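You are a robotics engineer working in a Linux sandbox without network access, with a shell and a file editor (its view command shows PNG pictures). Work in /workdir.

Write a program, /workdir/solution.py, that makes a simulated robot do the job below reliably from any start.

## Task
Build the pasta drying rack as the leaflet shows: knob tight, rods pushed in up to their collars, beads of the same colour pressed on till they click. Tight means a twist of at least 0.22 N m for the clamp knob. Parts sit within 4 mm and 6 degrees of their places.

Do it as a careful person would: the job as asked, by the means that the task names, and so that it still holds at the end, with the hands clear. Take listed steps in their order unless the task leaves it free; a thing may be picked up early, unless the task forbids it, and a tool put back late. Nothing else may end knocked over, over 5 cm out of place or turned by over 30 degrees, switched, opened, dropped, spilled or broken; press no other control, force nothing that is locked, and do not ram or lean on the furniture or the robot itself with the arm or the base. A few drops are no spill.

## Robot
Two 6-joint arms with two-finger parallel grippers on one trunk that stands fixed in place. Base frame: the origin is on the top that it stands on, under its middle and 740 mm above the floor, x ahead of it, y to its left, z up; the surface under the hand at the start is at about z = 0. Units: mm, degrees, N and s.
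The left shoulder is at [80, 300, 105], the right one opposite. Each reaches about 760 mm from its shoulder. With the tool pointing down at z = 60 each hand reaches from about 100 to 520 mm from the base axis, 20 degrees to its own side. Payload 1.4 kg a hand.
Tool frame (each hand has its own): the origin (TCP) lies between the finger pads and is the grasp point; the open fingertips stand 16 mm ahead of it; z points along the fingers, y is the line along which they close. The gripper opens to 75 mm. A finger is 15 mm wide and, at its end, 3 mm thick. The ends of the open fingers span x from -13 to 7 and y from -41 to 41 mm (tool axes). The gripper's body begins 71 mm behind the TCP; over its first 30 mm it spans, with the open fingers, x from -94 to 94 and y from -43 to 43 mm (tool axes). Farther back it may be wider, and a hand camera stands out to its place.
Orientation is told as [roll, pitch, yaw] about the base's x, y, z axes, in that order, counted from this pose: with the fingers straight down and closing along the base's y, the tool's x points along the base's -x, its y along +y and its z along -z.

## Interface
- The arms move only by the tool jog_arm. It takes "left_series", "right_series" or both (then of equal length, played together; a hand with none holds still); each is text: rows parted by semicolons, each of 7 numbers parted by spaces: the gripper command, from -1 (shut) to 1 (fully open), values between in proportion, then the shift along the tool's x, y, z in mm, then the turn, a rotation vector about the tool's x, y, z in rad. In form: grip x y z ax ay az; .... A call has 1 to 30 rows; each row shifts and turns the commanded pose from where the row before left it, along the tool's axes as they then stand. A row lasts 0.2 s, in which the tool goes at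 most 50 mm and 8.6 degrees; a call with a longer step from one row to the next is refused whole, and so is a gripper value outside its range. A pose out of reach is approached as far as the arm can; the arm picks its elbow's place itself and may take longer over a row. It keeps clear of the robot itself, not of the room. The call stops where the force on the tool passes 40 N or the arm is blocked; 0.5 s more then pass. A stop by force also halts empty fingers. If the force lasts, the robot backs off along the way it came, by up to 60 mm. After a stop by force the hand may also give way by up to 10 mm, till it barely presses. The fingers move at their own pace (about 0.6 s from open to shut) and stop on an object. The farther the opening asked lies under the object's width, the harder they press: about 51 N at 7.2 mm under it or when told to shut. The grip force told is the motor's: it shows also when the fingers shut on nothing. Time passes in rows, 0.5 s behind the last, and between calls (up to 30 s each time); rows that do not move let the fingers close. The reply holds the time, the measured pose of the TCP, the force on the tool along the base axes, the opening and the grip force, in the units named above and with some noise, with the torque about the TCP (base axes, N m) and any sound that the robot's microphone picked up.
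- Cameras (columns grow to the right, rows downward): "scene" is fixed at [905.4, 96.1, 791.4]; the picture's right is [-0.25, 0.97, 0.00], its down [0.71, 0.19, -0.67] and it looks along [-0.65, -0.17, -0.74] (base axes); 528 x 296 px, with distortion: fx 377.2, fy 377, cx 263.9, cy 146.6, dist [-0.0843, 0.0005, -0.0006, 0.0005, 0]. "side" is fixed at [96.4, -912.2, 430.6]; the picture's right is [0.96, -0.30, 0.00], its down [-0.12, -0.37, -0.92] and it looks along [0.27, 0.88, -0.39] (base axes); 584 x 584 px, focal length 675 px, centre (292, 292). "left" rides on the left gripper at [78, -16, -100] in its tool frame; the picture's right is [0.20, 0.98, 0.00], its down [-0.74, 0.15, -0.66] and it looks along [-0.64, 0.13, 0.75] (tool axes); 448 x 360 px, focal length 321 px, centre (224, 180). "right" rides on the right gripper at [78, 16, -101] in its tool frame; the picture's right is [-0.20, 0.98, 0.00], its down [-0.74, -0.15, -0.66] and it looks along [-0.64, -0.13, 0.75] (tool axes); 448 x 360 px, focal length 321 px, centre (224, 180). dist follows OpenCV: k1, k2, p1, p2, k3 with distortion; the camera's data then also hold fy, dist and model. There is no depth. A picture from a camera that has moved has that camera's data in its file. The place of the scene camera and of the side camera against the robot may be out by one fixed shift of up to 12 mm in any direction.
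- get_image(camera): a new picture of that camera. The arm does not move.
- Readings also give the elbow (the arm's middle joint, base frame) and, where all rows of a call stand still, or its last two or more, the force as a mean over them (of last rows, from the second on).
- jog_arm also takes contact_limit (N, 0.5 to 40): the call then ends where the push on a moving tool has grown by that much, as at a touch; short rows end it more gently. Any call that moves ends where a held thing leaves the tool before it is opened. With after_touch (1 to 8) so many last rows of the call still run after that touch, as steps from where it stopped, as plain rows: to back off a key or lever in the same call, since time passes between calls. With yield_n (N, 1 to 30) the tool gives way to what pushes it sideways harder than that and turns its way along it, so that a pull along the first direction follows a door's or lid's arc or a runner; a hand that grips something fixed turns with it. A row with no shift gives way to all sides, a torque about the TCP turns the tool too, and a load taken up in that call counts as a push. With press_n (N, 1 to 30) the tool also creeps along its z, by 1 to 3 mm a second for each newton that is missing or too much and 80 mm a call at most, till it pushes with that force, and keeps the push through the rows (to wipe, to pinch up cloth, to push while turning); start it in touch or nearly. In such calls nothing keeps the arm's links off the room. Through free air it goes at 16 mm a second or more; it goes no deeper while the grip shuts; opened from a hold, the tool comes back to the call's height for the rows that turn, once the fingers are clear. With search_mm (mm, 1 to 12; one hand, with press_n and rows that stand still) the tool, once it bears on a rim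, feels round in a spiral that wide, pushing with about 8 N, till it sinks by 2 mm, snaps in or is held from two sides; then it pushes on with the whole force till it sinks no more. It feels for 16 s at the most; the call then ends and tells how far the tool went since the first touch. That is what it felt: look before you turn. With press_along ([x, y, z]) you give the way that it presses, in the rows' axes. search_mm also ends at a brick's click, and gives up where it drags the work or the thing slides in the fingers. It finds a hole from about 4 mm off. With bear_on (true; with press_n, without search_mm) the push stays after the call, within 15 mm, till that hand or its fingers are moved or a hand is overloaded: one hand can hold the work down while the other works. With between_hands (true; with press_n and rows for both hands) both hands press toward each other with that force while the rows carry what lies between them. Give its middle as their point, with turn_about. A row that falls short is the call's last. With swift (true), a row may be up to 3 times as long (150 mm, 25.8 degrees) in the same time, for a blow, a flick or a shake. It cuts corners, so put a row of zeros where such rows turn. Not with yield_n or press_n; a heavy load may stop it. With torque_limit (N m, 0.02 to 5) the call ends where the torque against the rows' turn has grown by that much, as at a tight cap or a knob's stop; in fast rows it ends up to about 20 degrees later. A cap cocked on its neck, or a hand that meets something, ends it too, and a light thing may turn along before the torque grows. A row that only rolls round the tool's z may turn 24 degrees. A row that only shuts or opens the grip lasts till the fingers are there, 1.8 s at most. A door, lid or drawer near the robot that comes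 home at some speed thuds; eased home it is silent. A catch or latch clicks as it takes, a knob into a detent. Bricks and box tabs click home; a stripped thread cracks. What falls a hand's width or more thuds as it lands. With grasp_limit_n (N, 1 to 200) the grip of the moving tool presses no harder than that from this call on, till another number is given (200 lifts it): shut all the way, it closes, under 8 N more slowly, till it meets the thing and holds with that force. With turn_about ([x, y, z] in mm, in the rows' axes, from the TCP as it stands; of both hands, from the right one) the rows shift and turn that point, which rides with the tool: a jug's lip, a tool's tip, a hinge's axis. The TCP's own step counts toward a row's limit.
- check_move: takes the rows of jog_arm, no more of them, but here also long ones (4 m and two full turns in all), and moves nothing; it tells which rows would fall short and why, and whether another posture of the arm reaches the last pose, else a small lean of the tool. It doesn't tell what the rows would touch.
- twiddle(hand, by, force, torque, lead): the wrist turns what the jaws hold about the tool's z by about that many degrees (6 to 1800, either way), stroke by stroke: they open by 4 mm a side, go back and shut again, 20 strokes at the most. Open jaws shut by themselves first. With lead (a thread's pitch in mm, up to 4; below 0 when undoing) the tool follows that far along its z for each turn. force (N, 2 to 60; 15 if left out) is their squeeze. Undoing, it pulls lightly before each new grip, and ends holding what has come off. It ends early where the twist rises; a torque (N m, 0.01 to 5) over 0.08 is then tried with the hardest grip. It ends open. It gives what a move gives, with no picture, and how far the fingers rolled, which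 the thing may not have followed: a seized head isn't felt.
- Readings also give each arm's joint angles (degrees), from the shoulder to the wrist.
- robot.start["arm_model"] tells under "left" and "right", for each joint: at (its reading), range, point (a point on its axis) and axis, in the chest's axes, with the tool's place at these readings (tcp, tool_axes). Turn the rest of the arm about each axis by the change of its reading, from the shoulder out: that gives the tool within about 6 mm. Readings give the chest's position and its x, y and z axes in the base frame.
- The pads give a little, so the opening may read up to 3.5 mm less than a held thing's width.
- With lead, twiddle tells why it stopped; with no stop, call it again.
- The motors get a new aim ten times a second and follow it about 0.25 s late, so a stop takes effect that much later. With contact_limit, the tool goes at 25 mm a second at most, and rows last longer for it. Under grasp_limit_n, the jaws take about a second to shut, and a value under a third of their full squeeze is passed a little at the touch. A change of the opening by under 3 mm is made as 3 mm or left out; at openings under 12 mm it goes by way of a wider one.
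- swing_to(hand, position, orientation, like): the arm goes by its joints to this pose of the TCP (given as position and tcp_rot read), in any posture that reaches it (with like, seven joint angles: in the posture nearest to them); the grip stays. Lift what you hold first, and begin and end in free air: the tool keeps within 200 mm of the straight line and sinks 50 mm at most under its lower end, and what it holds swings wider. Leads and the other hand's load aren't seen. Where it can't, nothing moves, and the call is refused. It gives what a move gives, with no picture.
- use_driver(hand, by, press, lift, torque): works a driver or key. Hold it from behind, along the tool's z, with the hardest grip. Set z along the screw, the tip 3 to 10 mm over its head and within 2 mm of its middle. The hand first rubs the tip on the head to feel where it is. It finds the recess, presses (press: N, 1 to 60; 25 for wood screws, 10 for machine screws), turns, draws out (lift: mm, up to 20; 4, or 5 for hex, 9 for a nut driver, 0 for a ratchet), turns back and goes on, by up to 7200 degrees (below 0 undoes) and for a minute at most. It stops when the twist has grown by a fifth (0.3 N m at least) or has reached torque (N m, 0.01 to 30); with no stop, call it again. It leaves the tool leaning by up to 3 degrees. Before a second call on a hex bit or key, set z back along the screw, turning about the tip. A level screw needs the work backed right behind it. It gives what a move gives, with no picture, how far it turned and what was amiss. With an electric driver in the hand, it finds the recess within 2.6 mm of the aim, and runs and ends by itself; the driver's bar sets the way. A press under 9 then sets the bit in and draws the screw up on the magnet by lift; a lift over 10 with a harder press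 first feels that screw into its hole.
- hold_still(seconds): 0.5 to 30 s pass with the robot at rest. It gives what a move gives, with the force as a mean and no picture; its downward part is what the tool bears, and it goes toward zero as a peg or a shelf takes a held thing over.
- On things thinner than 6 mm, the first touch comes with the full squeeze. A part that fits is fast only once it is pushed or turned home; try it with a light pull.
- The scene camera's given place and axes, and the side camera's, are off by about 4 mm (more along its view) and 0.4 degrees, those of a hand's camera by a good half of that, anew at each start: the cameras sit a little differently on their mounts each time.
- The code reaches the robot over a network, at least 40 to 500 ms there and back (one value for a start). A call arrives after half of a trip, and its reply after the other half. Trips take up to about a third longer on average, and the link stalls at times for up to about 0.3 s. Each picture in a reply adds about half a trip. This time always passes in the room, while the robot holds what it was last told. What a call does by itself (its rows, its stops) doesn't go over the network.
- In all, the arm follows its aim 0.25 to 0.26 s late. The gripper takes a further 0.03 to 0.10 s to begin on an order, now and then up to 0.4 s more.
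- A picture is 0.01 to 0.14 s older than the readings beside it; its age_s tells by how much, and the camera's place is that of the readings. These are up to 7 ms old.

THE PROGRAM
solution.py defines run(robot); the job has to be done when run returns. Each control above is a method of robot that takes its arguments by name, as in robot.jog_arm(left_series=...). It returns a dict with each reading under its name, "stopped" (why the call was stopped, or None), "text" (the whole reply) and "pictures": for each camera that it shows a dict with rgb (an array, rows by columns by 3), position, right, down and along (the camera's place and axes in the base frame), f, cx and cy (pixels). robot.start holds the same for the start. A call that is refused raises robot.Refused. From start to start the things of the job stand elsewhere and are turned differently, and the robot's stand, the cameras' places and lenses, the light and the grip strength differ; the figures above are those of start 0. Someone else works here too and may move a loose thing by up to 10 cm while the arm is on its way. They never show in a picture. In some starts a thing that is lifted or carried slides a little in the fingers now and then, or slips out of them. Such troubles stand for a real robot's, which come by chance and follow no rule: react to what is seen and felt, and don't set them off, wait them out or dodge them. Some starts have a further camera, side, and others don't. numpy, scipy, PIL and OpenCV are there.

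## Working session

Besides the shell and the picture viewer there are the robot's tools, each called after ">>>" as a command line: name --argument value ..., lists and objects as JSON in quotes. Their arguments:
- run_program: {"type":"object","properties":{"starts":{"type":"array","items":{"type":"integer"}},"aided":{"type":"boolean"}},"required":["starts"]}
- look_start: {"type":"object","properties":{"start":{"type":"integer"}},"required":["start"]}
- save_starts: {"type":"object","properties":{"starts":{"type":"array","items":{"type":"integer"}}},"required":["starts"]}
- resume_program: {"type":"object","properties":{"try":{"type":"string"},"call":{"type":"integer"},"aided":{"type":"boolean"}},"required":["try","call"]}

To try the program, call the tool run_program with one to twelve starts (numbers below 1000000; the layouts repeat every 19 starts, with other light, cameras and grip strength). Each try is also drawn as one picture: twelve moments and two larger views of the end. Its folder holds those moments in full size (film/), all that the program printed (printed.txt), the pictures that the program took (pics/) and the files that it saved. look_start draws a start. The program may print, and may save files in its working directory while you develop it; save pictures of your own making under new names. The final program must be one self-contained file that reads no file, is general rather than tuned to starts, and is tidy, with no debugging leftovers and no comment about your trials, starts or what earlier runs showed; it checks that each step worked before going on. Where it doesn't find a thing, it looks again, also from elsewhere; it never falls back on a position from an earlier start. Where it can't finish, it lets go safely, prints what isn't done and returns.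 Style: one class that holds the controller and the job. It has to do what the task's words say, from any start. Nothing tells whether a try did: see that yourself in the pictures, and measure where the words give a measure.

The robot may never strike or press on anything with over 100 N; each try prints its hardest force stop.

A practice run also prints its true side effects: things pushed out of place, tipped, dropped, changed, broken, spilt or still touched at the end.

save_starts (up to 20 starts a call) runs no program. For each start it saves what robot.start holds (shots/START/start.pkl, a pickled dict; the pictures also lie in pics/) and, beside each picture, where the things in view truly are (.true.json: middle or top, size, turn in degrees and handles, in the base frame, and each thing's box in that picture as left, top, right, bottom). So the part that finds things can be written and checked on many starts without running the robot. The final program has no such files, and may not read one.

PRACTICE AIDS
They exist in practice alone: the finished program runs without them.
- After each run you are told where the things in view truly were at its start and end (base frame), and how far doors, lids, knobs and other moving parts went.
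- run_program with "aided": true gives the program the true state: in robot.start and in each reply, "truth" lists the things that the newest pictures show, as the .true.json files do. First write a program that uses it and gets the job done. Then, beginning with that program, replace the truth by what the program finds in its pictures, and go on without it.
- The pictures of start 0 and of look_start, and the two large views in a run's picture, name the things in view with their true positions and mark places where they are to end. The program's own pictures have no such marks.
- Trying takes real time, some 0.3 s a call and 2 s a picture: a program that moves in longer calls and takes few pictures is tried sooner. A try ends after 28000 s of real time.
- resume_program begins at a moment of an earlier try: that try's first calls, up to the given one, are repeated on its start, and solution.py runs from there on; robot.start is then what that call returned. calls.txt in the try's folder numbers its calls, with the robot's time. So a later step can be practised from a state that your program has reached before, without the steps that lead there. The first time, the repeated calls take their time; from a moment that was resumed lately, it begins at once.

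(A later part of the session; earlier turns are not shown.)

```bash
cd /workdir && cat src/d_arm.py src/e_see.py
```

```text
# ---------------------------------------------------------------- the arms

HANDS = ("left", "right")
OTHER = {"left": "right", "right": "left"}
FULL_GAP = 75.0
SELF_GUARD = 26.0
STIFFNESS = np.radians([80, 80, 80, 10, 10, 10])  # N m for each degree by which a joint trails its command
FRICTION = 0.2  # degrees by which a moving joint trails its command
LINK_MASSES = (1.4, 1.0, 0.45, 0.4, 0.7)
# Joint errors in degrees, by rows: fixed offset, sag for each N m, backlash, and what is new after each move.
JOINT_ERRORS = np.array([[0, -0.2, 0, 0, 0, 0], [0, 0.05, 0.12, 0.1, 0.1, 0],
                         [-0.12, -0.03, -0.02, -0.02, -0.03, -0.02], [0, 0, 0, 0, 0, 0]])
JOINT_DOUBTS = np.array([[0.8, 0.6, 1.3, 3, 3, 2.5], [0.01, 0.08, 0.15, 0.25, 0.4, 0.01], [0.05] * 6,
                         [0.05, 0.05, 0.06, 0.1, 0.1, 0.1]])


def new_arm(model, chest):
    joints = [i for i, (low, high) in enumerate(model["range"]) if high > low]
    points = np.array(model["point"])[joints] + chest
    tool = pose(np.add(model["tcp"], chest), Rotation.from_matrix(np.array(model["tool_axes"]).T).as_matrix())
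    foot = points[0] * (1, 1, 0)
    return SimpleNamespace(
        joints=joints, zero=np.array(model["at"])[joints], limits=np.array(model["range"])[joints].T, points=points,
        axes=unit(np.array(model["axis"])[joints]), tool=tool, foot=foot,
        links=[tube_shape(foot + 20 * Z, foot + 90 * Z, 48), tube_shape(points[1], points[2], 36),
               tube_shape(points[2], points[3], 40), tube_shape(points[3], points[4], 42)],
        errors=JOINT_ERRORS.copy(), shift=np.zeros(3), play=np.zeros(6), q=np.array(model["at"])[joints],
        slack=np.zeros(6), sag=np.zeros(6), push=np.zeros(6), grip=1.0, held=None, width=0.0)


def chain(arm, q):
    """The tool's pose, a point and the axis of each joint, and how each link has moved from the model."""
    T, links = np.eye(4), []
    for point, turn in zip(arm.points, arm.axes * np.radians(q - arm.zero)[:, None]):
        R = rot(turn)
        T = T @ pose(point - R @ point, R)
        links.append(T)
    links = np.array(links)
    points = np.einsum("kij,kj->ki", links[:, :3, :3], arm.points) + links[:, :3, 3]
    return T @ arm.tool, points, np.einsum("kij,kj->ki", links[:, :3, :3], arm.axes), links


def error_factors(arm, q):
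    """What the rows of the joint errors are multiplied by in this posture."""
    T, points, axes, _ = chain(arm, q)
    centres = np.vstack([(points[1:3] + points[2:4]) / 2, points[4:], points[5] + 50 * T[:3, 2]])
    weights = np.triu(np.ones((6, 5)), -1) * LINK_MASSES * 9.81e-3
    levers = weights @ centres - weights.sum(1, keepdims=True) * points
    return np.array([np.ones(6), (np.cross(levers, -Z) * axes).sum(1), arm.play, np.ones(6)])


def joint_errors(arm, q):
    return (arm.errors * error_factors(arm, q)).sum(0)


def bearing(arm, point):
    """The compass direction of a point as seen from the arm's foot."""
    return np.degrees(np.arctan2(point[1] - arm.foot[1], point[0] - arm.foot[0]))


def heading_of(T):
    return yaw_of(T @ pose(R=TOOL_DOWN))


def strain(arm, T):
    """A quick rating of a tool pose: low with level jaws and fingers that point down and away from the arm's foot."""
    if T[2, 2] > 0.3 or abs(T[2, 1]) > 0.8:
        return np.inf
    return 12 * abs(T[2, 1]) + abs(wrap(heading_of(T) - bearing(arm, T[:3, 3]))) / 30


def solve_joints(arm, T, q=None):
    """The joint angles that put the model's tool at T, found from q on; None where there are none."""
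    if q is None:
        turn = bearing(arm, apply(T, apply(inv(arm.tool), arm.points[5])))
        roll = wrap(heading_of(T) - turn)
        q = np.array([turn * arm.axes[0, 2], 10, 90, 55, 90, np.clip(roll, -110, 110) * arm.axes[5, 2]])
    for _ in range(30):
        now, points, axes, _ = chain(arm, q)
        miss = np.r_[T[:3, 3] - now[:3, 3], 200 * rotvec(T[:3, :3] @ now[:3, :3].T)]
        if miss @ miss < 1e-3:
            return q
        slopes = np.c_[np.cross(axes, now[:3, 3] - points), 200 * axes]
        step = np.degrees(np.linalg.solve(slopes @ slopes.T + 25 * np.eye(6), slopes @ miss))
        q = q + step * min(1, 25 / np.abs(step).max())
    return None


def joint_room(arm, q):
    """How many degrees the nearest joint is from its stop."""
    return -np.inf if q is None else min((q - arm.limits[0]).min(), (arm.limits[1] - q).min())


def flex(arm, q, force, twist=(0, 0, 0), point=(0, 0, 0)):
    """By how many degrees the command must lead the joints for the tool to exert a force (N) and a twist (N m)."""
    T, points, axes, _ = chain(arm, q)
    return ((np.cross(apply(T, point) - points, force) / 1000 + twist) * axes).sum(1) / STIFFNESS


def tool_reading(reply, hand):
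    turn = Rotation.from_euler("xyz", reply[hand + "_tcp_rot"], degrees=True).as_matrix()
    return pose(reply[hand + "_position"], turn @ TOOL_DOWN)


def paced(poses, pace):
    """Poses along the given ones, at most pace mm apart (a degree counts as 6 mm), starting and ending gently."""
    steps = [offset(a, b) for a, b in zip(poses, poses[1:])]
    marks = np.r_[0, np.cumsum([max(*size_of(step) * (1, 6), 1e-6) for step in steps])]
    count = 1
    while True:
        lengths = np.minimum(np.minimum(np.arange(count) + 1, count - np.arange(count)) / 3, 1)
        if lengths.sum() * pace >= marks[-1]:
            break
        count += 1
    places = np.interp(np.cumsum(lengths) / lengths.sum() * marks[-1], marks, np.arange(len(poses)))
    starts = np.minimum(places.astype(int), len(steps) - 1)
    return [blend(poses[i], poses[i + 1], place - i) for i, place in zip(starts, places)]


# ---------------------------------------------------------------- the controller and the job

MODEL_DOUBT = doubt(0.2, 0.15)
LYING_DOUBT = doubt((30, 30, 0.3), (0.1, 0.1, 12))
LEAST_MATCH, LEAST_WORTH = 0.45, 0.45
SURPRISE = 25.0
RACK_PLAY = doubt((1.5, 1.5, 0.2), (0.5, 0.5, 0.8))
MOST_TROUBLE, GOOD_RACK, EASIEST_RACK = 40.0, 20.0, 10.0
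DRAG_FORCE, TIGHT = 4.0, 0.5
REGIONS = {"base": ((300, 0), 220), "tray": ((320, 230), 160), "holder": ((320, -300), 160), "leaflet": ((450, 0), 160)}


class RackBuilder:
    """Keeps one joint estimate of the arms' errors, the cameras and the parts, and builds the rack with it."""

    def __init__(self, robot):
        self.robot, self.random = robot, np.random.default_rng(0)
        self.spread, self.things, self.arms, self.fitted = np.zeros((0, 0)), {}, {}, set()
        for hand in HANDS:
            self.arms[hand] = new_arm(robot.start["arm_model"][hand], np.array(robot.start["chest position"]))
            self.arms[hand].slot = self.add_unknowns(np.diag(JOINT_DOUBTS.ravel() ** 2))
            self.arms[hand].shift_slot = self.add_unknowns(np.eye(3) * 40 ** 2)
        self.read(robot.start)
        for hand, arm in self.arms.items():
            self.expect(hand, None, arm.reading, doubt(3, 50))
            arm.command = arm.reading
            arm.mount = inv(arm.reading) @ new_view(robot.start["pictures"][hand]).T
            self.add_thing(hand + " camera", new_shape())
            self.put(hand + " camera", hand, arm.mount, doubt(2.5, 0.25))
            self.add_thing(hand + " fingers", finger_outline())
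            self.put(hand + " fingers", hand, np.eye(4), doubt(0.15, 0.1))
        self.add_thing("scene camera", new_shape())
        self.put("scene camera", None, new_view(robot.start["pictures"]["scene"]).T, doubt(9, 0.45))
        self.add_thing("mast", tube_shape((30, 0, 0), (-20, 0, 400), 45))
        self.put("mast", None, np.eye(4), doubt(0, 0))
        self.add_thing("tray", tray_shape(), turns=range(-45, 45, 8), step=9)
        self.add_thing("holder", holder_shape(), turns=range(-40, 41, 5), step=9)
        self.add_thing("leaflet", leaflet_shape(), turns=range(-30, 31, 5), step=10, loose=True, roughness=15)
        self.add_thing("base", base_shape(), turns=range(-90, 90, 10), step=9, loose=True)
        self.add_thing("post", post_shape(), turns=range(-90, 90, 30), twins=[90], step=6, level=-12, loose=True)
        self.add_thing("beam", beam_shape(), turns=range(0, 360, 6), twins=[180], step=6, level=BEAM_HALF[2], loose=True)
        self.add_thing("disc", disc_shape(), loose=True)
        self.add_thing("knob", knob_shape(), loose=True)
        for colour in HOLES:
            self.add_thing(colour + " rod", rod_shape(colour), turns=range(0, 360, 4), level=21, loose=True)
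            self.add_thing(colour + " bead", bead_shape(colour), twins=range(30, 360, 30), level=10, loose=True)

    # ------------------------------------------------------------ the estimate

    def add_unknowns(self, spread):
        first = len(self.spread)
        self.spread = block_diag(self.spread, spread)
        return slice(first, len(self.spread))

    def add_thing(self, name, shape, turns=(0,), twins=(), step=4, level=0.0, loose=False, roughness=1.0):
        """A search tries the turns at places a step apart, then the twins: turns that hardly change the outline.

        level tells how high the thing's origin lies over what it rests on."""
        self.things[name] = SimpleNamespace(shape=shape, turns=turns, twins=twins, step=step, level=level, parent=None, rests=[pose(level * Z)],
                                            local=None, lost=False, roughness=roughness, freedom=LYING_DOUBT * loose,
                                            slot=self.add_unknowns(np.zeros((6, 6))))

    def known(self, name):
        return self.things[name].local is not None and not self.things[name].lost

    def put(self, name, parent, local, spread):
        """Starts a thing's estimate anew, as a pose on its parent (a hand, another thing or the table)."""
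        thing = self.things[name]
        thing.parent, thing.local, thing.lost = parent, local, False
        self.spread[thing.slot] = self.spread[:, thing.slot] = 0
        self.spread[thing.slot, thing.slot] = spread

    def loosen(self, name, spread):
        slot = self.things[name].slot
        self.spread[slot, slot] += spread

    def place(self, name):
        """Where a hand's tool or a thing truly is."""
        if name is None:
            return np.eye(4)
        if name in self.arms:
            return self.arms[name].true
        return self.place(self.things[name].parent) @ self.things[name].local

    def motions(self, name):
        """How a hand or thing moves in the base frame with each of the unknowns."""
        slopes = np.zeros((6, len(self.spread)))
        if name in self.arms:
            slopes[:, self.arms[name].slot] = self.arms[name].slopes
            slopes[:3, self.arms[name].shift_slot] = np.eye(3)
        elif name is not None:
            slopes = self.motions(self.things[name].parent)
            slopes[:, self.things[name].slot] += adjoint(self.place(name))
        return slopes

    def slopes_between(self, frame, name):
        """How a thing moves against a frame with each of the unknowns, along its own axes."""
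        return adjoint(inv(self.place(name))) @ (self.motions(name) - self.motions(frame))

    def spread_between(self, frame, name):
        slopes = self.slopes_between(frame, name)
        return slopes @ self.spread @ slopes.T

    def refresh(self, hand):
        arm = self.arms[hand]
        factors = error_factors(arm, arm.q)
        T, points, axes, _ = chain(arm, arm.q + (arm.errors * factors).sum(0))
        twists = np.radians(np.c_[np.cross(points + arm.shift, axes), axes].T)
        arm.true = shifted(T, arm.shift)
        arm.slopes = (twists[:, None] * factors).reshape(6, -1)

    def learn(self, slopes, information, pull):
        """One Kalman step; pull is the measured difference times its information."""
        shared = self.spread @ slopes.T
        gain = shared @ np.linalg.inv(np.eye(6) + information @ slopes @ shared)
        change = gain @ pull
        self.spread = self.spread - gain @ information @ shared.T
        self.spread = (self.spread + self.spread.T) / 2
        for thing in self.things.values():
            if thing.local is not None:
                thing.local = nudge(thing.local, change[thing.slot])
        for hand, arm in self.arms.items():
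            arm.errors = arm.errors + change[arm.slot].reshape(arm.errors.shape)
            arm.shift = arm.shift + change[arm.shift_slot]
            self.refresh(hand)

    def expect(self, name, frame, local, spread):
        """Takes it as measured that a thing lies at a pose in a frame."""
        information = np.linalg.inv(spread)
        miss = offset(self.place(name), self.place(frame) @ local)
        self.learn(self.slopes_between(frame, name), information, information @ miss)

    def attach(self, name, parent):
        """From now on the thing moves with this parent."""
        thing, change = self.things[name], np.eye(len(self.spread))
        change[thing.slot] = self.slopes_between(parent, name)
        thing.parent, thing.local = parent, inv(self.place(parent)) @ self.place(name)
        self.spread = change @ self.spread @ change.T

    def note_posture(self, hand, reading, near):
        """Takes in a new reading of the tool; joints that have turned sit anew in their backlash."""
        arm = self.arms[hand]
        q = solve_joints(arm, reading, near)
        q = near if q is None else q
        turn = q - arm.q
        arm.play = np.clip(arm.play + turn / 0.15, -1, 1)
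        kept = np.ones(len(self.spread))
        kept[arm.slot][-6:] = np.exp(-np.abs(turn) / 3)
        arm.errors[-1] *= kept[arm.slot][-6:]
        self.spread *= np.outer(kept, kept)
        self.spread[arm.slot, arm.slot] += np.diag((1 - kept[arm.slot] ** 2) * JOINT_DOUBTS.ravel() ** 2)
        arm.q, arm.reading = q, reading
        self.refresh(hand)

    def read(self, reply):
        for hand, arm in self.arms.items():
            self.note_posture(hand, tool_reading(reply, hand), np.array(reply[hand + "_joint angles"])[arm.joints])
            arm.gap, arm.force = reply[hand + "_finger_gap"], np.array(reply[hand + "_force"])
        return reply

    # ------------------------------------------------------------ seeing

    def picture(self, hand):
        view = new_view(self.robot.get_image(camera=hand)["pictures"][hand])
        arm, other = self.arms[hand], OTHER[hand]
        view.camera, view.hand, view.reading, view.q = hand + " camera", hand, view.T @ inv(arm.mount), arm.q
        view.fingers, view.bodies = hand_shape(round(arm.gap), False), self.bodies(other, self.arms[other].q)
        return self.recall(view)

    def recall(self, view):
        """Sets the estimate to the posture in which a view was taken."""
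        if view.hand:
            self.note_posture(view.hand, view.reading, view.q)
        view.T = self.place(view.camera)
        return view

    def solids(self, but=()):
        return [(thing.shape, self.place(name)) for name, thing in self.things.items()
                if name not in but and self.known(name) and thing.shape.solids]

    def blockers(self, view, name):
        """All that may hide a thing in a view."""
        if not self.things[name].shape.solids:
            return [(*body, 0.7) for body in self.solids()]
        own = [(view.fingers, view.T @ inv(self.things[view.camera].local))] if view.hand else []
        return [(*body, 0.7) for body in self.solids([name]) + view.bodies + own]

    def track(self, view, name, guess=None, least=LEAST_MATCH):
        """Fits a thing near its expected pose. Tells whether it is there, or None if the view doesn't show it."""
        thing, expected, spread = self.things[name], self.place(name), self.spread_between(view.camera, name)
        blockers = self.blockers(view, name)
        starts = [expected] if guess is None else [guess, expected]
        edges = outline(view, thing.shape, starts[0], blockers)
        if len(edges.points) < 20 or np.ptp(edges.pixels, axis=0).max() < 14:
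            return None
        slopes = edge_slopes(view, expected, edges)
        blur = np.sqrt(((slopes @ spread) * slopes).sum(1).mean())
        room = 4 * spread + doubt(0.8, 0.6)
        if blur > 2.5:
            steps = self.random.multivariate_normal(np.zeros(6), spread * min(1, 8 / blur) ** 2, 5)
            starts += [nudge(starts[0], step) for step in steps]
        fits = [fit_edges(view, thing.shape, T, expected, room, blockers, int(np.clip(3 + 2 * blur, 4, 12)))
                for T in starts]
        fit = max(filter(None, fits), key=lambda fit: fit.match * fit.count ** 0.3, default=None)
        if fit is None or fit.match < least:
            return False
        step = offset(expected, fit.T)
        noise = thing.roughness ** 2 * MODEL_DOUBT + sight_doubt(view, fit) + doubt(*0.1 * size_of(step))
        if surprise(step, spread + noise) > SURPRISE:
            if surprise(step, spread + noise + thing.freedom) < SURPRISE:
                self.loosen(name, thing.freedom)
            else:
                noise = noise + np.outer(step, step)
        soften = np.linalg.inv(np.eye(6) + fit.information @ noise)
        pull = (fit.information + np.linalg.inv(room)) @ step
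        self.learn(self.slopes_between(view.camera, name), soften @ fit.information, soften @ pull)
        view.T, thing.lost = self.place(view.camera), False
        return True

    def ground(self, point, but=None):
        """The heights on which a thing at a point of the base frame may rest: two where it is near an edge."""
        levels = []
        for name, top in (("base", BASE_TOP), ("tray", TRAY_TOP), ("holder", HOLDER_TOP)):
            if name != but and self.known(name):
                beyond = (np.abs(apply(inv(self.place(name)), point)) - self.things[name].shape.high)[:2].max()
                if beyond < -10:
                    return [top]
                levels += [top] * int(beyond < 10)
        return levels + [0.0]

    def judge(self, views, name, T):
        """How well the views show a thing that lies about at T, and its fit in each of them."""
        fits, shape = [], self.things[name].shape
        for view in views:
            sway = adjoint(inv(T)) @ view.sway
            spread = sway @ self.spread @ sway.T + doubt((6, 6, 0.3), (0.2, 0.2, 400 / shape.radius))
            fits.append(fit_edges(view, shape, T, T, spread, self.blockers(view, name), 9))
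        shown = [fit for fit in fits if fit]
        if not shown:
            return 0, fits
        colours = np.concatenate([fit.colours for fit in shown])
        worth = np.average([fit.match for fit in shown], weights=[fit.count for fit in shown])
        share = min(sum(fit.edges.share for fit in shown), 1)
        return worth * min(share / 0.3, 1) * share ** 0.15 * (1 - 0.5 * (1 - colours).sum() / (len(colours) + 3)), fits

    def find(self, views, name, centre, reach, levels=(0.0,), turns=None):
        """Searches views for a thing that lies, on one of the levels, within reach of a centre."""
        thing, guesses = self.things[name], []
        for view, level in product(views, levels):
            view.sway = self.motions(self.recall(view).camera)
            rests = [flat(0, 0, level + thing.level, turn) for turn in (thing.turns if turns is None else turns)]
            guesses += [(score, T) for score, T in search_places(view, thing.shape, rests, centre, reach, thing.step)
                        if score > 0.08 and (len(levels) == 1 or level in self.ground(T[:3, 3], name))]
        guesses = [T for _, T in sorted(guesses, key=lambda guess: -guess[0])[:8]]
        guesses += [T @ flat(0, 0, 0, turn) for T in guesses[:2] for turn in thing.twins]
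        verdicts = [(*self.judge(views, name, T), T) for T in guesses]
        worth, fits, T = max(verdicts, default=(0, None, None),
                             key=lambda entry: (entry[0] - LEAST_WORTH) * sum(fit.count for fit in entry[1] if fit))
        if worth < LEAST_WORTH:
            return False
        sightings = sorted(((view, inv(view.T) @ fit.T, fit.match * fit.count) for view, fit in zip(views, fits) if fit),
                           key=lambda sighting: -sighting[2])
        self.put(name, None, T, LYING_DOUBT)
        for view, local, _ in sightings:
            self.track(self.recall(view), name, view.T @ local)
        return True

    def look(self, hand, *names):
        """Takes a picture, improves the estimate by the fixed things and the named ones, and tells which it saw."""
        view = self.picture(hand)
        for name in ("tray", "holder"):
            if self.known(name):
                self.track(view, name)
        return {name: self.known(name) and self.track(view, name) for name in dict.fromkeys(names)}
```

```bash
cd /workdir && cat src/f_move.py src/g_find.py
```

```text
    # ------------------------------------------------------------ planning

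    def aim(self, hand, T, near=None):
        """The joint readings at which the tool truly is at T, or None where that is out of reach."""
        arm = self.arms[hand]
        q = solve_joints(arm, shifted(T, -arm.shift), near)
        q = None if q is None else q - joint_errors(arm, q)
        return q if joint_room(arm, q) > 1.5 and q[2] > 12 else None

    def bodies(self, hand, q, gap=None):
        """The arm's foot and links and its gripper in a posture."""
        arm = self.arms[hand]
        T, _, _, links = chain(arm, q + joint_errors(arm, q))
        gripper = hand_shape(round(arm.gap if gap is None else gap))
        return [(shape, shifted(place, arm.shift)) for shape, place in (*zip(arm.links, links), (gripper, T))]

    def carried(self, name, hand):
        parent = self.things[name].parent
        return parent == hand or parent in self.things and self.carried(parent, hand)

    def obstacles(self, hand, but=()):
        bodies = self.solids([*but, *(name for name in self.things if self.carried(name, hand))])
        return bodies if OTHER[hand] in but else bodies + self.bodies(OTHER[hand], self.arms[OTHER[hand]].q)

    def load(self, hand, T):
        """What the hand holds, with the tool at T."""
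        held = self.arms[hand].held
        return [(self.things[held].shape, T @ self.things[held].local)] if held else []

    def clearance(self, hand, q, obstacles, limit, gap=None, load=True):
        """The least distance, up to the limit, of the arm and its load from the obstacles, the table and itself."""
        bodies = self.bodies(hand, q, gap)
        moving = bodies[-1:] + (self.load(hand, bodies[-1][1]) if load else [])
        for body, guard in zip(moving, (SELF_GUARD, 0)):
            limit = min(limit, apply(body[1], body[0].cloud)[:, 2].min())
            for own in bodies[:2]:
                limit = gap_between(body, own, limit + guard) - guard
        for body, obstacle in product(moving + bodies[1:-1], obstacles):
            limit = gap_between(body, obstacle, limit)
        return limit

    def trouble(self, hand, poses, obstacles, gap):
        """How awkward it is to take the tool through the poses: 0 with room all round, infinite if it can't be."""
        arm, postures = self.arms[hand], [None]
        for T in poses:
            postures.append(self.aim(hand, T, postures[-1]))
            if postures[-1] is None:
                return np.inf
        room = min(joint_room(arm, q) for q in postures[1:])
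        clear = min(self.clearance(hand, q, obstacles, 8, gap, False) for q in postures[1:])
        return np.inf if clear < 0.5 else max(12 - room, 0) ** 2 / 10 + (8 - clear) ** 2 / 5

    def route(self, hand, goal, margin):
        """Postures by which the arm gets to the goal posture clear of everything, or None."""
        arm, obstacles = self.arms[hand], self.obstacles(hand)
        ends = [self.clearance(hand, q, obstacles, margin) - 1.5 for q in (arm.q, goal)]
        nodes = [arm.q, goal, (arm.q + goal) / 2]
        nodes += [q - (0, lift, 0, 0, 0, 0) for q in nodes for lift in (7, 15, 28)]
        nodes += [nodes[self.random.integers(len(nodes))] + self.random.normal(size=6) * (22, 14, 14, 18, 12, 30)
                  - (0, 12, 0, 0, 0, 0) for _ in range(70)]
        nodes = nodes[:2] + [q for q in nodes[2:] if joint_room(arm, q) > 4 and 20 < q[2] < 150 and q[1] > -60]
        scale = np.array([6, 6, 5, 3, 2.5, 2])
        cost = np.linalg.norm((np.array(nodes)[:, None] - nodes) * scale, axis=2) + 40
        free, tried = set(), set()
        while len(tried) < 150:
            lengths, before = dijkstra(cost, indices=0, return_predecessors=True)
            if not np.isfinite(lengths[1]):
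                break
            way = [1]
            while way[0]:
                way.insert(0, before[way[0]])
            for a, b in zip(way, way[1:]):
                if (a, b) not in free:
                    tried.add((a, b))
                    if b > 1 and self.clearance(hand, nodes[b], obstacles, margin) < margin:
                        cost[b] = cost[:, b] = np.inf
                        break
                    steps = np.linspace(nodes[a], nodes[b], int(cost[a, b] / 16) + 2)[1:-1]
                    needs = [min(margin, *(ends[i] + 0.12 * np.linalg.norm((q - nodes[i]) * scale) for i in (0, 1)))
                             for q in steps]
                    if any(self.clearance(hand, steps[i], obstacles, margin) < needs[i]
                           for i in self.random.permutation(len(steps))):
                        cost[a, b] = cost[b, a] = np.inf
                        break
                    free.add((a, b))
            else:
                return [nodes[i] for i in way]
        return None

    # ------------------------------------------------------------ moving

    def drive(self, ways, **options):
        """Leads each hand's command through its poses; the reply also tells whether all were played."""
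        count, before = max(map(len, ways.values())), {hand: (self.arms[hand].q, self.aimed(hand)) for hand in ways}
        ways = {hand: [self.arms[hand].command, *poses, *poses[-1:] * (count - len(poses))] for hand, poses in ways.items()}
        for first in range(0, count, 30):
            parts = {hand: poses[first:first + 31] for hand, poses in ways.items()}
            series = {hand + "_series": ";".join(" ".join(f"{value:.5f}" for value in (self.arms[hand].grip, *offset(a, b)))
                                                 for a, b in zip(poses, poses[1:])) for hand, poses in parts.items()}
            reply = self.read(self.robot.jog_arm(**series, **options))
            reply["done"] = not reply["stopped"] and "out of reach" not in reply["text"]
            for hand, poses in parts.items():
                self.arms[hand].command = poses[-1] if reply["done"] else self.arms[hand].reading
            if not reply["done"]:
                break
        for hand, (q, aimed) in before.items():
            arm = self.arms[hand]
            arm.push = arm.push * reply["done"]
            arm.slack = np.where(np.abs(arm.q - q) > 0.08, FRICTION * np.sign(arm.q - q),
                                 np.clip(arm.slack + self.aimed(hand) - aimed, -FRICTION, FRICTION)) * reply["done"]
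        for arm in self.arms.values():
            if arm.held and arm.gap < arm.width - 4:
                name, arm.held = arm.held, None
                self.attach(name, SEATS[name].parent if name in self.fitted else None)
                self.things[name].lost = name not in self.fitted
                need(False, f"the {name} slipped out of the fingers")
        return reply

    def aimed(self, hand):
        """The joint angles that the arm is told to take."""
        arm = self.arms[hand]
        q = solve_joints(arm, arm.command, arm.q)
        return arm.q if q is None else q

    def pause(self, hand, rows=1, **options):
        return self.drive({hand: [self.arms[hand].command] * rows}, **options)

    def weigh(self, hand, share=0.6):
        """Notes how the joints sag under their command; for a tool that hangs free."""
        arm = self.arms[hand]
        arm.sag = arm.sag + share * (np.clip(self.aimed(hand) - arm.q - arm.slack - arm.push, -1.2, 1.2) - arm.sag)

    def swing(self, hand, postures):
        """Goes through postures, straight in the joints."""
        arm = self.arms[hand]
        steps = np.vstack([np.linspace(a, b, 12)[:-1] for a, b in zip(postures, postures[1:])] + postures[-1:])
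        arm.push = np.zeros(6)
        reply = self.drive({hand: paced([arm.command] + [chain(arm, q)[0] for q in steps[1:]], 30 if arm.held else 45)})
        last = postures[-1] - postures[-2]
        arm.play = np.where(np.abs(last) > 1, np.sign(last), arm.play)
        arm.slack = FRICTION * arm.play
        self.refresh(hand)
        self.weigh(hand)
        return reply["done"]

    def travel(self, hand, T, margin=14.0):
        """Takes the tool to T on a free way."""
        goal = self.aim(hand, T)
        way = None if goal is None else self.route(hand, goal, margin) or self.route(hand, goal, margin / 2)
        return way is not None and self.swing(hand, way)

    def commands(self, hand, poses, pace, force=(0, 0, 0), twist=(0, 0, 0), point=(0, 0, 0)):
        """The commands that take the tool straight through the poses in spite of the joints' friction and sag,
        and have it end pushing with a force and a twist at a point of the tool."""
        arm = self.arms[hand]
        postures = [arm.q]
        for T in paced([arm.true, *poses], pace):
            q = solve_joints(arm, shifted(T, -arm.shift), postures[-1])
            postures.append(postures[-1] if q is None else q - joint_errors(arm, q))
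        slack, push, commands = arm.slack, flex(arm, postures[-1], force, twist, point), [arm.command]
        for before, q, share in zip(postures, postures[1:], np.linspace(0, 1, len(postures))[1:]):
            slack = np.clip(slack + 4 * (q - before), -FRICTION, FRICTION)
            command = chain(arm, q + arm.sag + slack + arm.push + share * (push - arm.push))[0]
            count = int(size_of(offset(commands[-1], command))[1] / max(pace / 5, 2)) + 1
            commands += [blend(commands[-1], command, part) for part in np.linspace(0, 1, count + 1)[1:]]
        arm.push = push
        return commands[1:]

    def move(self, hand, T, pace=15.0, force=(0, 0, 0), twist=(0, 0, 0), point=(0, 0, 0), **options):
        """Takes the tool straight to T."""
        return self.drive({hand: self.commands(hand, [T], pace, force, twist, point)}, **options)

    def settle(self, hand, goal, point=(0, 0, 0), within=1.0, tries=3, free=(0, 0, 0)):
        """Works a free tool on until a point of it is where it would be at the goal.

        A miss along the direction free counts for less."""
        for _ in range(tries):
            self.weigh(hand)
            miss = apply(self.place(hand), point) - apply(goal, point)
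            if (np.linalg.norm(miss - 0.7 * (miss @ free) * np.asarray(free)) < within
                    and size_of(offset(self.place(hand), goal))[1] < 1.2 * within):
                return True
            if not self.move(hand, goal, 8)["done"]:
                break
        return False

    def set_gap(self, hand, gap, force=None):
        self.arms[hand].grip = float(np.clip(2 * gap / FULL_GAP - 1, -1, 1))
        return self.pause(hand, **({"grasp_limit_n": force} if force else {}))

    def go_see(self, hand, points, distance, toward=None, lean=10.0, row=115, extra=()):
        """Takes the camera to where it has the points in sight, as near as may be to the wished direction."""
        arm, points = self.arms[hand], np.atleast_2d(points)
        middle, mount = points.mean(0), self.things[hand + " camera"].local
        toward = bearing(arm, middle) if toward is None else toward
        sight = unit((0, (row - 180) / 321, 1))
        obstacles, failures = self.obstacles(hand) + list(extra), 0
        blockers = [(*body, 0) for body in obstacles if gap_between(body, (POINT, pose(middle)), 12) >= 12]
        choices = sorted(product((0, 12, -12, 25, -25, 45, -45, 70, -70), (0, 10, -10, 20, 32), (1, 1.15, 0.87, 1.35)),
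                         key=lambda c: abs(c[0]) + 1.3 * abs(c[1]) + 90 * abs(c[2] - 1))
        for turn, more, scale in choices:
            R = heading(toward + turn, lean + more)
            T = pose(middle - R @ apply(mount, scale * distance * sight), R)
            q = self.aim(hand, T)
            if (q is not None and q[1] > -50 and self.clearance(hand, q, obstacles, 18) >= 18
                    and hidden((T @ mount)[:3, 3], points, blockers).mean() < 0.3):
                if self.travel(hand, T):
                    return True
                failures += 1
                if failures > 3:
                    break
        return False

    def park(self, hand):
        """Takes the hand up and back, out of the other one's way."""
        goal = self.lookout(hand, -10)
        if np.abs(goal - self.arms[hand].q).max() > 5:
            way = self.route(hand, goal, 14) or self.route(hand, goal, 5)
            need(way and self.swing(hand, way), f"the {hand} hand found no way back")

    # ------------------------------------------------------------ finding the things

    def lookout(self, hand, turn):
        """A posture high up and near the arm's foot, turned toward the other arm."""
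        arm = self.arms[hand]
        turn *= -np.sign(arm.foot[1])
        return solve_joints(arm, pose(arm.foot + spin(Z, turn) @ (190, 0, 205), heading(turn, 11)))

    def arm_bodies(self):
        return [body for hand, arm in self.arms.items() for body in self.bodies(hand, arm.q)]

    def look_round(self):
        """Lifts the hands and turns them over the table. Gives the fixed camera's view and each hand's views."""
        shots, views = [(self.robot.start["pictures"]["scene"], self.arm_bodies())], {hand: [] for hand in HANDS}
        for hand, arm in self.arms.items():
            self.move(hand, pose((*arm.reading[:2, 3], 230), heading(0, 28)), 30)
            self.swing(hand, [arm.q, self.lookout(hand, -25)])
        for hand, arm in self.arms.items():
            for turn in (58, 30, 0):
                self.swing(hand, [arm.q, self.lookout(hand, turn)])
                views[hand].append(self.picture(hand))
                if turn == 58:
                    shots.append((self.robot.get_image(camera="scene")["pictures"]["scene"], self.arm_bodies()))
        overview = new_view(patched(shots))
        overview.camera, overview.hand, overview.bodies = "scene camera", None, []
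        return overview, views

    def survey(self):
        """Finds the trays, the leaflet and the parts, and learns the arms' errors on the way."""
        overview, views = self.look_round()
        self.take_bearings(overview, views)
        rods = self.views_of("right", self.place("holder"), ((None, 5, 0, 0), (50, 15, 0, 0), (-35, 15, 0, 0)))
        parts = self.views_of("left", self.place("tray"), ((None, 5, -30, 0), (-50, 15, 0, -40), (20, 15, 40, 0)))
        self.find_parts(rods, parts)

    def views_of(self, hand, T, ways):
        views = []
        for toward, lean, x, y in ways:
            if self.go_see(hand, apply(T, (x, y, 20)), 285, toward, lean, 140):
                views.append(self.picture(hand))
        return views

    def take_bearings(self, overview, views):
        for name in ("base", "tray", "holder"):
            self.find([overview], name, *REGIONS[name])
        for hand in HANDS:
            names = [name for name in ("base", "tray") if self.known(name)]
            for view in views[hand]:
                self.track(self.recall(view), hand + " fingers")
            tilt = pose(R=search_tilt(views[hand], [(self.things[name].shape, self.place(name)) for name in names]))
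            guesses = [{name: inv(view.T @ tilt) @ self.place(name) for name in names} for view in views[hand]]
            for view, guess in zip(views[hand], guesses):
                for name in names:
                    self.track(self.recall(view), name, view.T @ guess[name], 0.6)
        both = views["left"] + views["right"]
        for name in ("base", "tray", "leaflet"):
            if not self.known(name):
                self.find(both, name, *REGIONS[name])
        self.find(views["left"], "post", self.place("tray")[:3, 3], 130, [TRAY_TOP])

    def find_parts(self, rods, parts):
        holder = self.place("holder")
        for colour in HOLES:
            self.find(rods, colour + " rod", holder[:3, 3], 100, [HOLDER_TOP], yaw_of(holder) + np.array([-3, 0, 3]))
        for view in rods:
            self.track(self.recall(view), "holder")
        if not self.known("post"):
            self.find(parts, "post", self.place("tray")[:3, 3], 130, [TRAY_TOP])
        for name in ("beam", *(colour + " bead" for colour in HOLES), "disc", "knob"):
            self.find(parts, name, self.place("tray")[:3, 3], 140, [TRAY_TOP])
        for view in parts:
            self.track(self.recall(view), "tray")

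    def locate(self, name):
        """Searches for a thing whose place isn't known: where it was last, and from there on over the whole table."""
        thing = self.things[name]
        if self.known(name):
            return
        last = self.place(name if thing.local is not None else "tray")
        spots = sorted(grid(range(160, 620, 150), range(-450, 451, 150), 0), key=lambda spot: np.linalg.norm(spot - last[:3, 3]))
        turns = yaw_of(last) + np.arange(-80, 90, 10) if name == "base" else None
        for spot in [last[:3, 3] * (1, 1, 0), *spots]:
            for hand in sorted(HANDS, key=lambda hand: (bool(self.arms[hand].held), np.linalg.norm(self.arms[hand].foot - spot))):
                if self.go_see(hand, spot + 20 * Z, 320, None, 5, 130):
                    view = self.picture(hand)
                    for fixed in ("tray", "holder"):
                        self.track(view, fixed)
                    levels = {level for corner in grid(*[(-130, 0, 130)] * 2, 0) for level in self.ground(spot + corner, name)}
                    if self.find([view], name, spot, 150, [0] if name == "base" else sorted(levels), turns):
                        return
                    break
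        need(False, f"the {name} is nowhere to be seen")
```

```bash
cd /workdir && cat src/h_hands.py src/i_fit.py
```

```text
    # ------------------------------------------------------------ choosing grasps

    def handiest(self, hand, ways, obstacles, gap, limit):
        """Of several ways, each a list of the tool's poses, the cost and the number of the easiest under a limit."""
        best = (limit, None)
        for cost, i in sorted((strain(self.arms[hand], way[0]), i) for i, way in enumerate(ways)):
            if cost >= best[0]:
                break
            best = min(best, (cost + self.trouble(hand, ways[i], obstacles, gap), i), key=lambda choice: choice[0])
        return best

    def best_seat(self, hand, name, grasp, limit=np.inf, parent=None, obstacles=None):
        """Of the seated poses that look the same, the cost of the easiest for a part held so, and that pose."""
        seat = SEATS[name]
        parent = self.place(seat.parent) if parent is None else parent
        if obstacles is None:
            obstacles = self.obstacles(hand, [name, OTHER[hand], seat.parent, "beam", "disc"])
        seats = [seat.local @ same for same in kind_of(name).sames]
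        ways = [[parent @ shifted(local, -back * seat.way) @ grasp for back in np.linspace(0, seat.over + HOVER, 3)]
                for local in seats]
        cost, i = self.handiest(hand, ways, obstacles, width_in(name, grasp) + 6, limit)
        return (np.inf, None) if i is None else (cost, seats[i])

    def best_reach(self, hand, name, lying, grasp, limit=np.inf):
        """Of the grasps that are alike on a part that lies so, the cost of the easiest, and that grasp."""
        kind = kind_of(name)
        tools = [lying @ same @ grasp for same in kind.sames]
        ways = [[T, T @ pose(-APPROACH / 2 * Z), T @ pose(-APPROACH * Z), shifted(T, LIFT * Z)] for T in tools]
        obstacles = self.obstacles(hand, [name, OTHER[hand]])
        cost, i = self.handiest(hand, ways, obstacles, width_in(name, grasp) + kind.opening, limit)
        return (np.inf, None) if i is None else (cost, kind.sames[i] @ grasp)

    def plan_grasp(self, name):
        """The hand and the tool's pose on a part by which it is best taken from where it lies to its seat."""
        kind, best = kind_of(name), (MOST_TROUBLE, None, None)
        for (rank, grasp), hand in product(enumerate(kind.grasps), kind.hands):
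            cost = 0.7 * rank + 2 * kind.hands.index(hand)
            cost += self.best_seat(hand, name, grasp, best[0] - cost)[0]
            more, grasp = self.best_reach(hand, name, self.place(name), grasp, best[0] - cost)
            if grasp is not None:
                best = (cost + more, hand, grasp)
        return best[1:]

    def free_rests(self, name, near):
        """Poses in which a part could lie on the table or the tray clear of all else, nearest to a point first."""
        thing, others = self.things[name], self.solids([name])
        spots = grid(np.arange(140, 540, 40), np.arange(-400, 401, 40), 0)
        for spot, rest, turn in product(sorted(spots, key=lambda spot: np.linalg.norm(spot - near * (1, 1, 0))),
                                        thing.rests[:1], range(0, 360, 15)):
            T = flat(*spot, turn) @ rest
            corners = apply(T, grid(*np.array([thing.shape.low, thing.shape.high]).T))
            levels = {level for corner in corners for level in self.ground(corner)}
            if levels in ({0}, {TRAY_TOP}):
                T = shifted(T, levels.pop() * Z)
                if all(gap_between((thing.shape, shifted(T, 25 * Z)), body, 18) >= 18
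                       and (body[0].paint == PAINTS.index("tray") or gap_between((thing.shape, T), body, 18) >= 18)
                       for body in others):
                    yield T

    def lay_anew(self, name):
        """Lays a part down so that a hand can then take it to its seat."""
        kind = kind_of(name)
        gives = [(hand, grasp) for hand, grasp in product(kind.hands, kind.grasps)
                 if self.best_seat(hand, name, grasp)[0] < MOST_TROUBLE / 2]
        takes = [(hand, inv(self.things[name].local)) for hand, arm in self.arms.items() if arm.held == name]
        if not takes:
            choices = [(*self.best_reach(hand, name, self.place(name), grasp), hand)
                       for hand, grasp in product(HANDS, kind.holds)]
            takes = [(hand, grasp) for cost, grasp, hand in sorted(choices, key=lambda choice: choice[0])
                     if cost < MOST_TROUBLE / 2]
        need(gives and takes, f"no hand can move the {name}")
        for limit in (8, MOST_TROUBLE / 2):
            for T in self.free_rests(name, self.place(name)[:3, 3]):
                for hand, grasp in takes:
                    _, laid = self.best_reach(hand, name, T, grasp, limit)
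                    if laid is not None:
                        if any(self.best_reach(other, name, T, give, limit)[1] is not None for other, give in gives):
                            if not self.arms[hand].held:
                                self.pick(hand, name, grasp)
                            return self.lay(hand, name, T @ laid @ inv(grasp))
                        break
        need(False, f"there is no room to turn the {name} round")

    # ------------------------------------------------------------ handling

    def take_in_hand(self, hand, name):
        """The jaws have centred the part and squared it."""
        kind, arm, local = kind_of(name), self.arms[hand], inv(self.place(hand)) @ self.place(name)
        for axis in kind.axes:
            direction = local[:3, :3] @ axis
            square = direction * ((0, 1, 0) if abs(direction[1]) > 0.7 else (1, 0, 1))
            local = turned(local, align(direction, square), np.zeros(3))
        spread = adjoint(inv(local))
        self.put(name, hand, shifted(local, -Y * local[1, 3]), spread @ doubt((1.5, 0.3, 1.5), (0.8, 2, 0.8)) @ spread.T)
        self.things[name].freedom = spread @ doubt((6, 0.5, 6), (1.5, 8, 1.5)) @ spread.T
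        arm.held, arm.width = name, arm.gap

    def see_or_lose(self, hand, name):
        """Looks at a part. One that doesn't show where it should be counts as lost, or else the rack under it."""
        if self.look(hand, *self.rack_with(name))[name] is False:
            self.things["base" if name in self.fitted else name].lost = True
            need(False, f"the {name} is not where it was")

    def rack_with(self, name):
        """The things to look at along with a part."""
        return [part for part in ("base", "post", "beam") if name in self.fitted and part in self.fitted] + [name]

    def grip(self, hand, name, grasp):
        """Goes to a part and shuts the jaws on it."""
        arm, width = self.arms[hand], width_in(name, grasp)
        self.set_gap(hand, width + kind_of(name).opening)
        need(self.travel(hand, self.place(name) @ grasp @ pose(-APPROACH * Z)), f"there is no way to the {name}")
        for back in (18, 0):
            self.see_or_lose(hand, name)
            self.weigh(hand)
            self.move(hand, self.place(name) @ grasp @ pose(-back * Z), 8)
        self.settle(hand, self.place(name) @ grasp, within=1.3)
        self.set_gap(hand, 0)
        if abs(arm.gap - width + 1) > 3.5:
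            self.set_gap(hand, width + kind_of(name).opening)
            self.move(hand, self.place(hand) @ pose(-APPROACH * Z), 10)
            self.see_or_lose(hand, name)
            need(False, f"the jaws missed the {name}")
        self.take_in_hand(hand, name)

    def pick(self, hand, name, grasp):
        if not self.arms[OTHER[hand]].held:
            self.park(OTHER[hand])
        self.grip(hand, name, grasp)
        self.move(hand, shifted(self.place(hand), LIFT * Z), 8)
        self.look(hand, name)

    def let_go(self, hand, parent, local, spread):
        """Opens the jaws on a part that now sits on a parent, and draws the tool back along the fingers."""
        arm = self.arms[hand]
        name, arm.held = arm.held, None
        self.put(name, parent, local, spread)
        self.things[name].freedom = LYING_DOUBT * (parent is None)
        self.move(hand, self.place(hand))
        self.set_gap(hand, arm.width + kind_of(name).opening)
        self.move(hand, self.place(hand) @ pose(-45 * Z), 10)

    def tool_for(self, name, T):
        """Where the tool must be for the part in its jaws to be at T."""
        return T @ inv(self.things[name].local)

    def lay(self, hand, name, T):
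        need(self.travel(hand, self.tool_for(name, shifted(T, LIFT * Z))), f"there is no way to lay the {name} down")
        self.look(hand, name)
        self.move(hand, self.tool_for(name, shifted(T, 4 * Z)), 8)
        self.weigh(hand)
        self.move(hand, self.tool_for(name, shifted(T, -2 * Z)), 3)
        self.let_go(hand, None, T, doubt((4, 4, 0.3), (0.1, 0.1, 3)))
        self.see_or_lose(hand, name)

    def fetch(self, name):
        """Gets a part into a hand that can take it to its seat."""
        for hand, arm in self.arms.items():
            if arm.held == name:
                if self.best_seat(hand, name, inv(self.things[name].local))[0] < MOST_TROUBLE:
                    return hand
                self.lay_anew(name)
        self.locate(name)
        if self.plan_grasp(name)[0] is None:
            self.lay_anew(name)
        hand, grasp = self.plan_grasp(name)
        need(hand, f"no hand can take the {name}")
        self.pick(hand, name, grasp)
        return hand

    # ------------------------------------------------------------ fitting a part

    def off_seat(self, name):
        """Where a part's tip is against its seat, in its parent's axes."""
        seat = SEATS[name]
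        return apply(inv(self.place(seat.parent)) @ self.place(name), seat.tip) - apply(seat.local, seat.tip)

    def short_of_seat(self, name):
        return -self.off_seat(name) @ SEATS[name].way

    def tool_at(self, name, local, back, aside=0):
        """The tool's pose with its part a length back from the seat."""
        seat = SEATS[name]
        return self.tool_for(name, self.place(seat.parent) @ shifted(local, aside - back * seat.way))

    def bring(self, name):
        """Takes a part to just before its seat. Gives the hand, and the seat as it suits that hand."""
        self.locate("base")
        hand = self.fetch(name)
        _, local = self.best_seat(hand, name, inv(self.things[name].local))
        need(local is not None and self.travel(hand, self.tool_at(name, local, SEATS[name].over + HOVER)),
             f"there is no way to the seat of the {name}")
        return hand, local

    def watch(self, hand, name, local, points, distance, toward, lean):
        """Posts the other hand's camera where it sees points of the parent while the part goes in."""
        T = self.tool_at(name, local, SEATS[name].depth + 5)
        extra = self.bodies(hand, self.aim(hand, T)) + self.load(hand, T)
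        self.set_gap(OTHER[hand], FULL_GAP)
        self.go_see(OTHER[hand], apply(self.place(SEATS[name].parent), points), distance, toward, lean, 125, extra)

    def sight(self, hand, name):
        """Looks at a held part and its parent with both hands' cameras."""
        parent = SEATS[name].parent
        if "knob" in self.fitted:
            self.loosen("beam", RACK_PLAY)
        seen = [self.look(eye, *self.rack_with(parent), name) for eye in (OTHER[hand], hand)]
        if not any(view[parent] for view in seen):
            self.things["base"].lost = True
            need(False, f"the {parent} is not where it was")
        need(any(view[name] for view in seen), f"the {name} does not show in the fingers")

    def advance(self, hand, name, local, aside):
        """Takes a part in, stage by stage, as long as it keeps up with the hand's command."""
        seat = SEATS[name]
        for stage, probe in enumerate(seat.probes):
            self.move(hand, self.tool_at(name, local, seat.depth - probe, aside), 3 if probe < 30 else 8)
            if self.short_of_seat(name) > seat.depth - probe + 4.5:
                return False
            if probe < 30:
                self.sight(hand, name)
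                if self.short_of_seat(name) > seat.depth - probe + 5:
                    return False
            if stage == 0:
                tip, along = adjoint(pose(seat.tip)), np.abs(seat.way @ local[:3, :3])
                self.expect(name, seat.parent, shifted(local, -self.short_of_seat(name) * seat.way),
                            tip @ doubt(0.7 + 50 * along, 50) @ tip.T)
                aside = 0
        return True

    def enter(self, hand, name, local):
        """Finds the way in for a held part. Each miss makes the places around it less likely."""
        seat = SEATS[name]
        across = ring(seat.way, 4)[:2]
        cells = grid(*[np.arange(-6, 6.1, 0.5)] * 2, 0)[:, :2]
        catches = np.exp(-(np.linalg.norm(cells[:, None] - cells, axis=2) / 1.6) ** 2)
        odds = np.ones(len(cells))
        if seat.over > seat.depth:
            self.sight(hand, name)
            self.move(hand, self.tool_at(name, local, seat.depth + 10), 6)
        for attempt in range(14):
            if attempt % 2 == 0:
                self.sight(hand, name)
                self.weigh(hand)
            slopes = across @ local[:3, :3] @ np.c_[np.eye(3), np.cross(np.eye(3), seat.tip).T]
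            spread = slopes @ self.spread_between(seat.parent, name) @ slopes.T + 0.8 ** 2 * np.eye(2)
            prior = (1 + (cells @ np.linalg.inv(spread) * cells).sum(1) / 4) ** -3
            aside = cells[(catches @ (odds * prior)).argmax()] @ across
            for _ in range(3):
                self.move(hand, self.tool_at(name, local, seat.depth + 3.5, aside), 4)
                self.weigh(hand)
                if np.linalg.norm(across @ (self.off_seat(name) - aside)) < 1.2:
                    break
            start = self.off_seat(name)
            if self.advance(hand, name, local, aside):
                return
            tried = across @ (start + self.off_seat(name)) / 2
            odds *= 1 - 0.8 * np.exp(-(np.linalg.norm(cells - tried, axis=1) / 1.4) ** 2)
            self.move(hand, self.tool_at(name, local, seat.depth + 9, aside), 5)
        need(False, f"the {name} found no way in")

    def seat(self, hand, name, local, force):
        """Pushes a part that is in its hole home, checks that it is, and lets go."""
        seat = SEATS[name]
        self.move(hand, self.tool_at(name, local, 0), 5, force * self.place(seat.parent)[:3, :3] @ seat.way)
        self.sight(hand, name)
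        need(self.short_of_seat(name) < 3, f"the {name} did not go home")
        self.fitted.add(name)
        self.release(hand)

    def release(self, hand):
        """Lets go of a fitted part."""
        name = self.arms[hand].held
        self.let_go(hand, SEATS[name].parent, SEATS[name].local, kind_of(name).play)

    def recover(self):
        """After a failed attempt: ends any push, lets go of the rack and draws a loose part off its seat."""
        self.drive({hand: self.commands(hand, [self.place(hand)], 10) for hand in HANDS})
        for hand, arm in self.arms.items():
            name = arm.held
            if name and name not in self.fitted and self.short_of_seat(name) < SEATS[name].over + 5 \
                    and np.linalg.norm(np.cross(self.off_seat(name), SEATS[name].way)) < 25:
                back = SEATS[name].over + HOVER - self.short_of_seat(name)
                self.move(hand, shifted(self.place(hand), -back * self.place(SEATS[name].parent)[:3, :3] @ SEATS[name].way), 6)
        for hand, arm in self.arms.items():
            if arm.held in self.fitted:
                self.release(hand)
```

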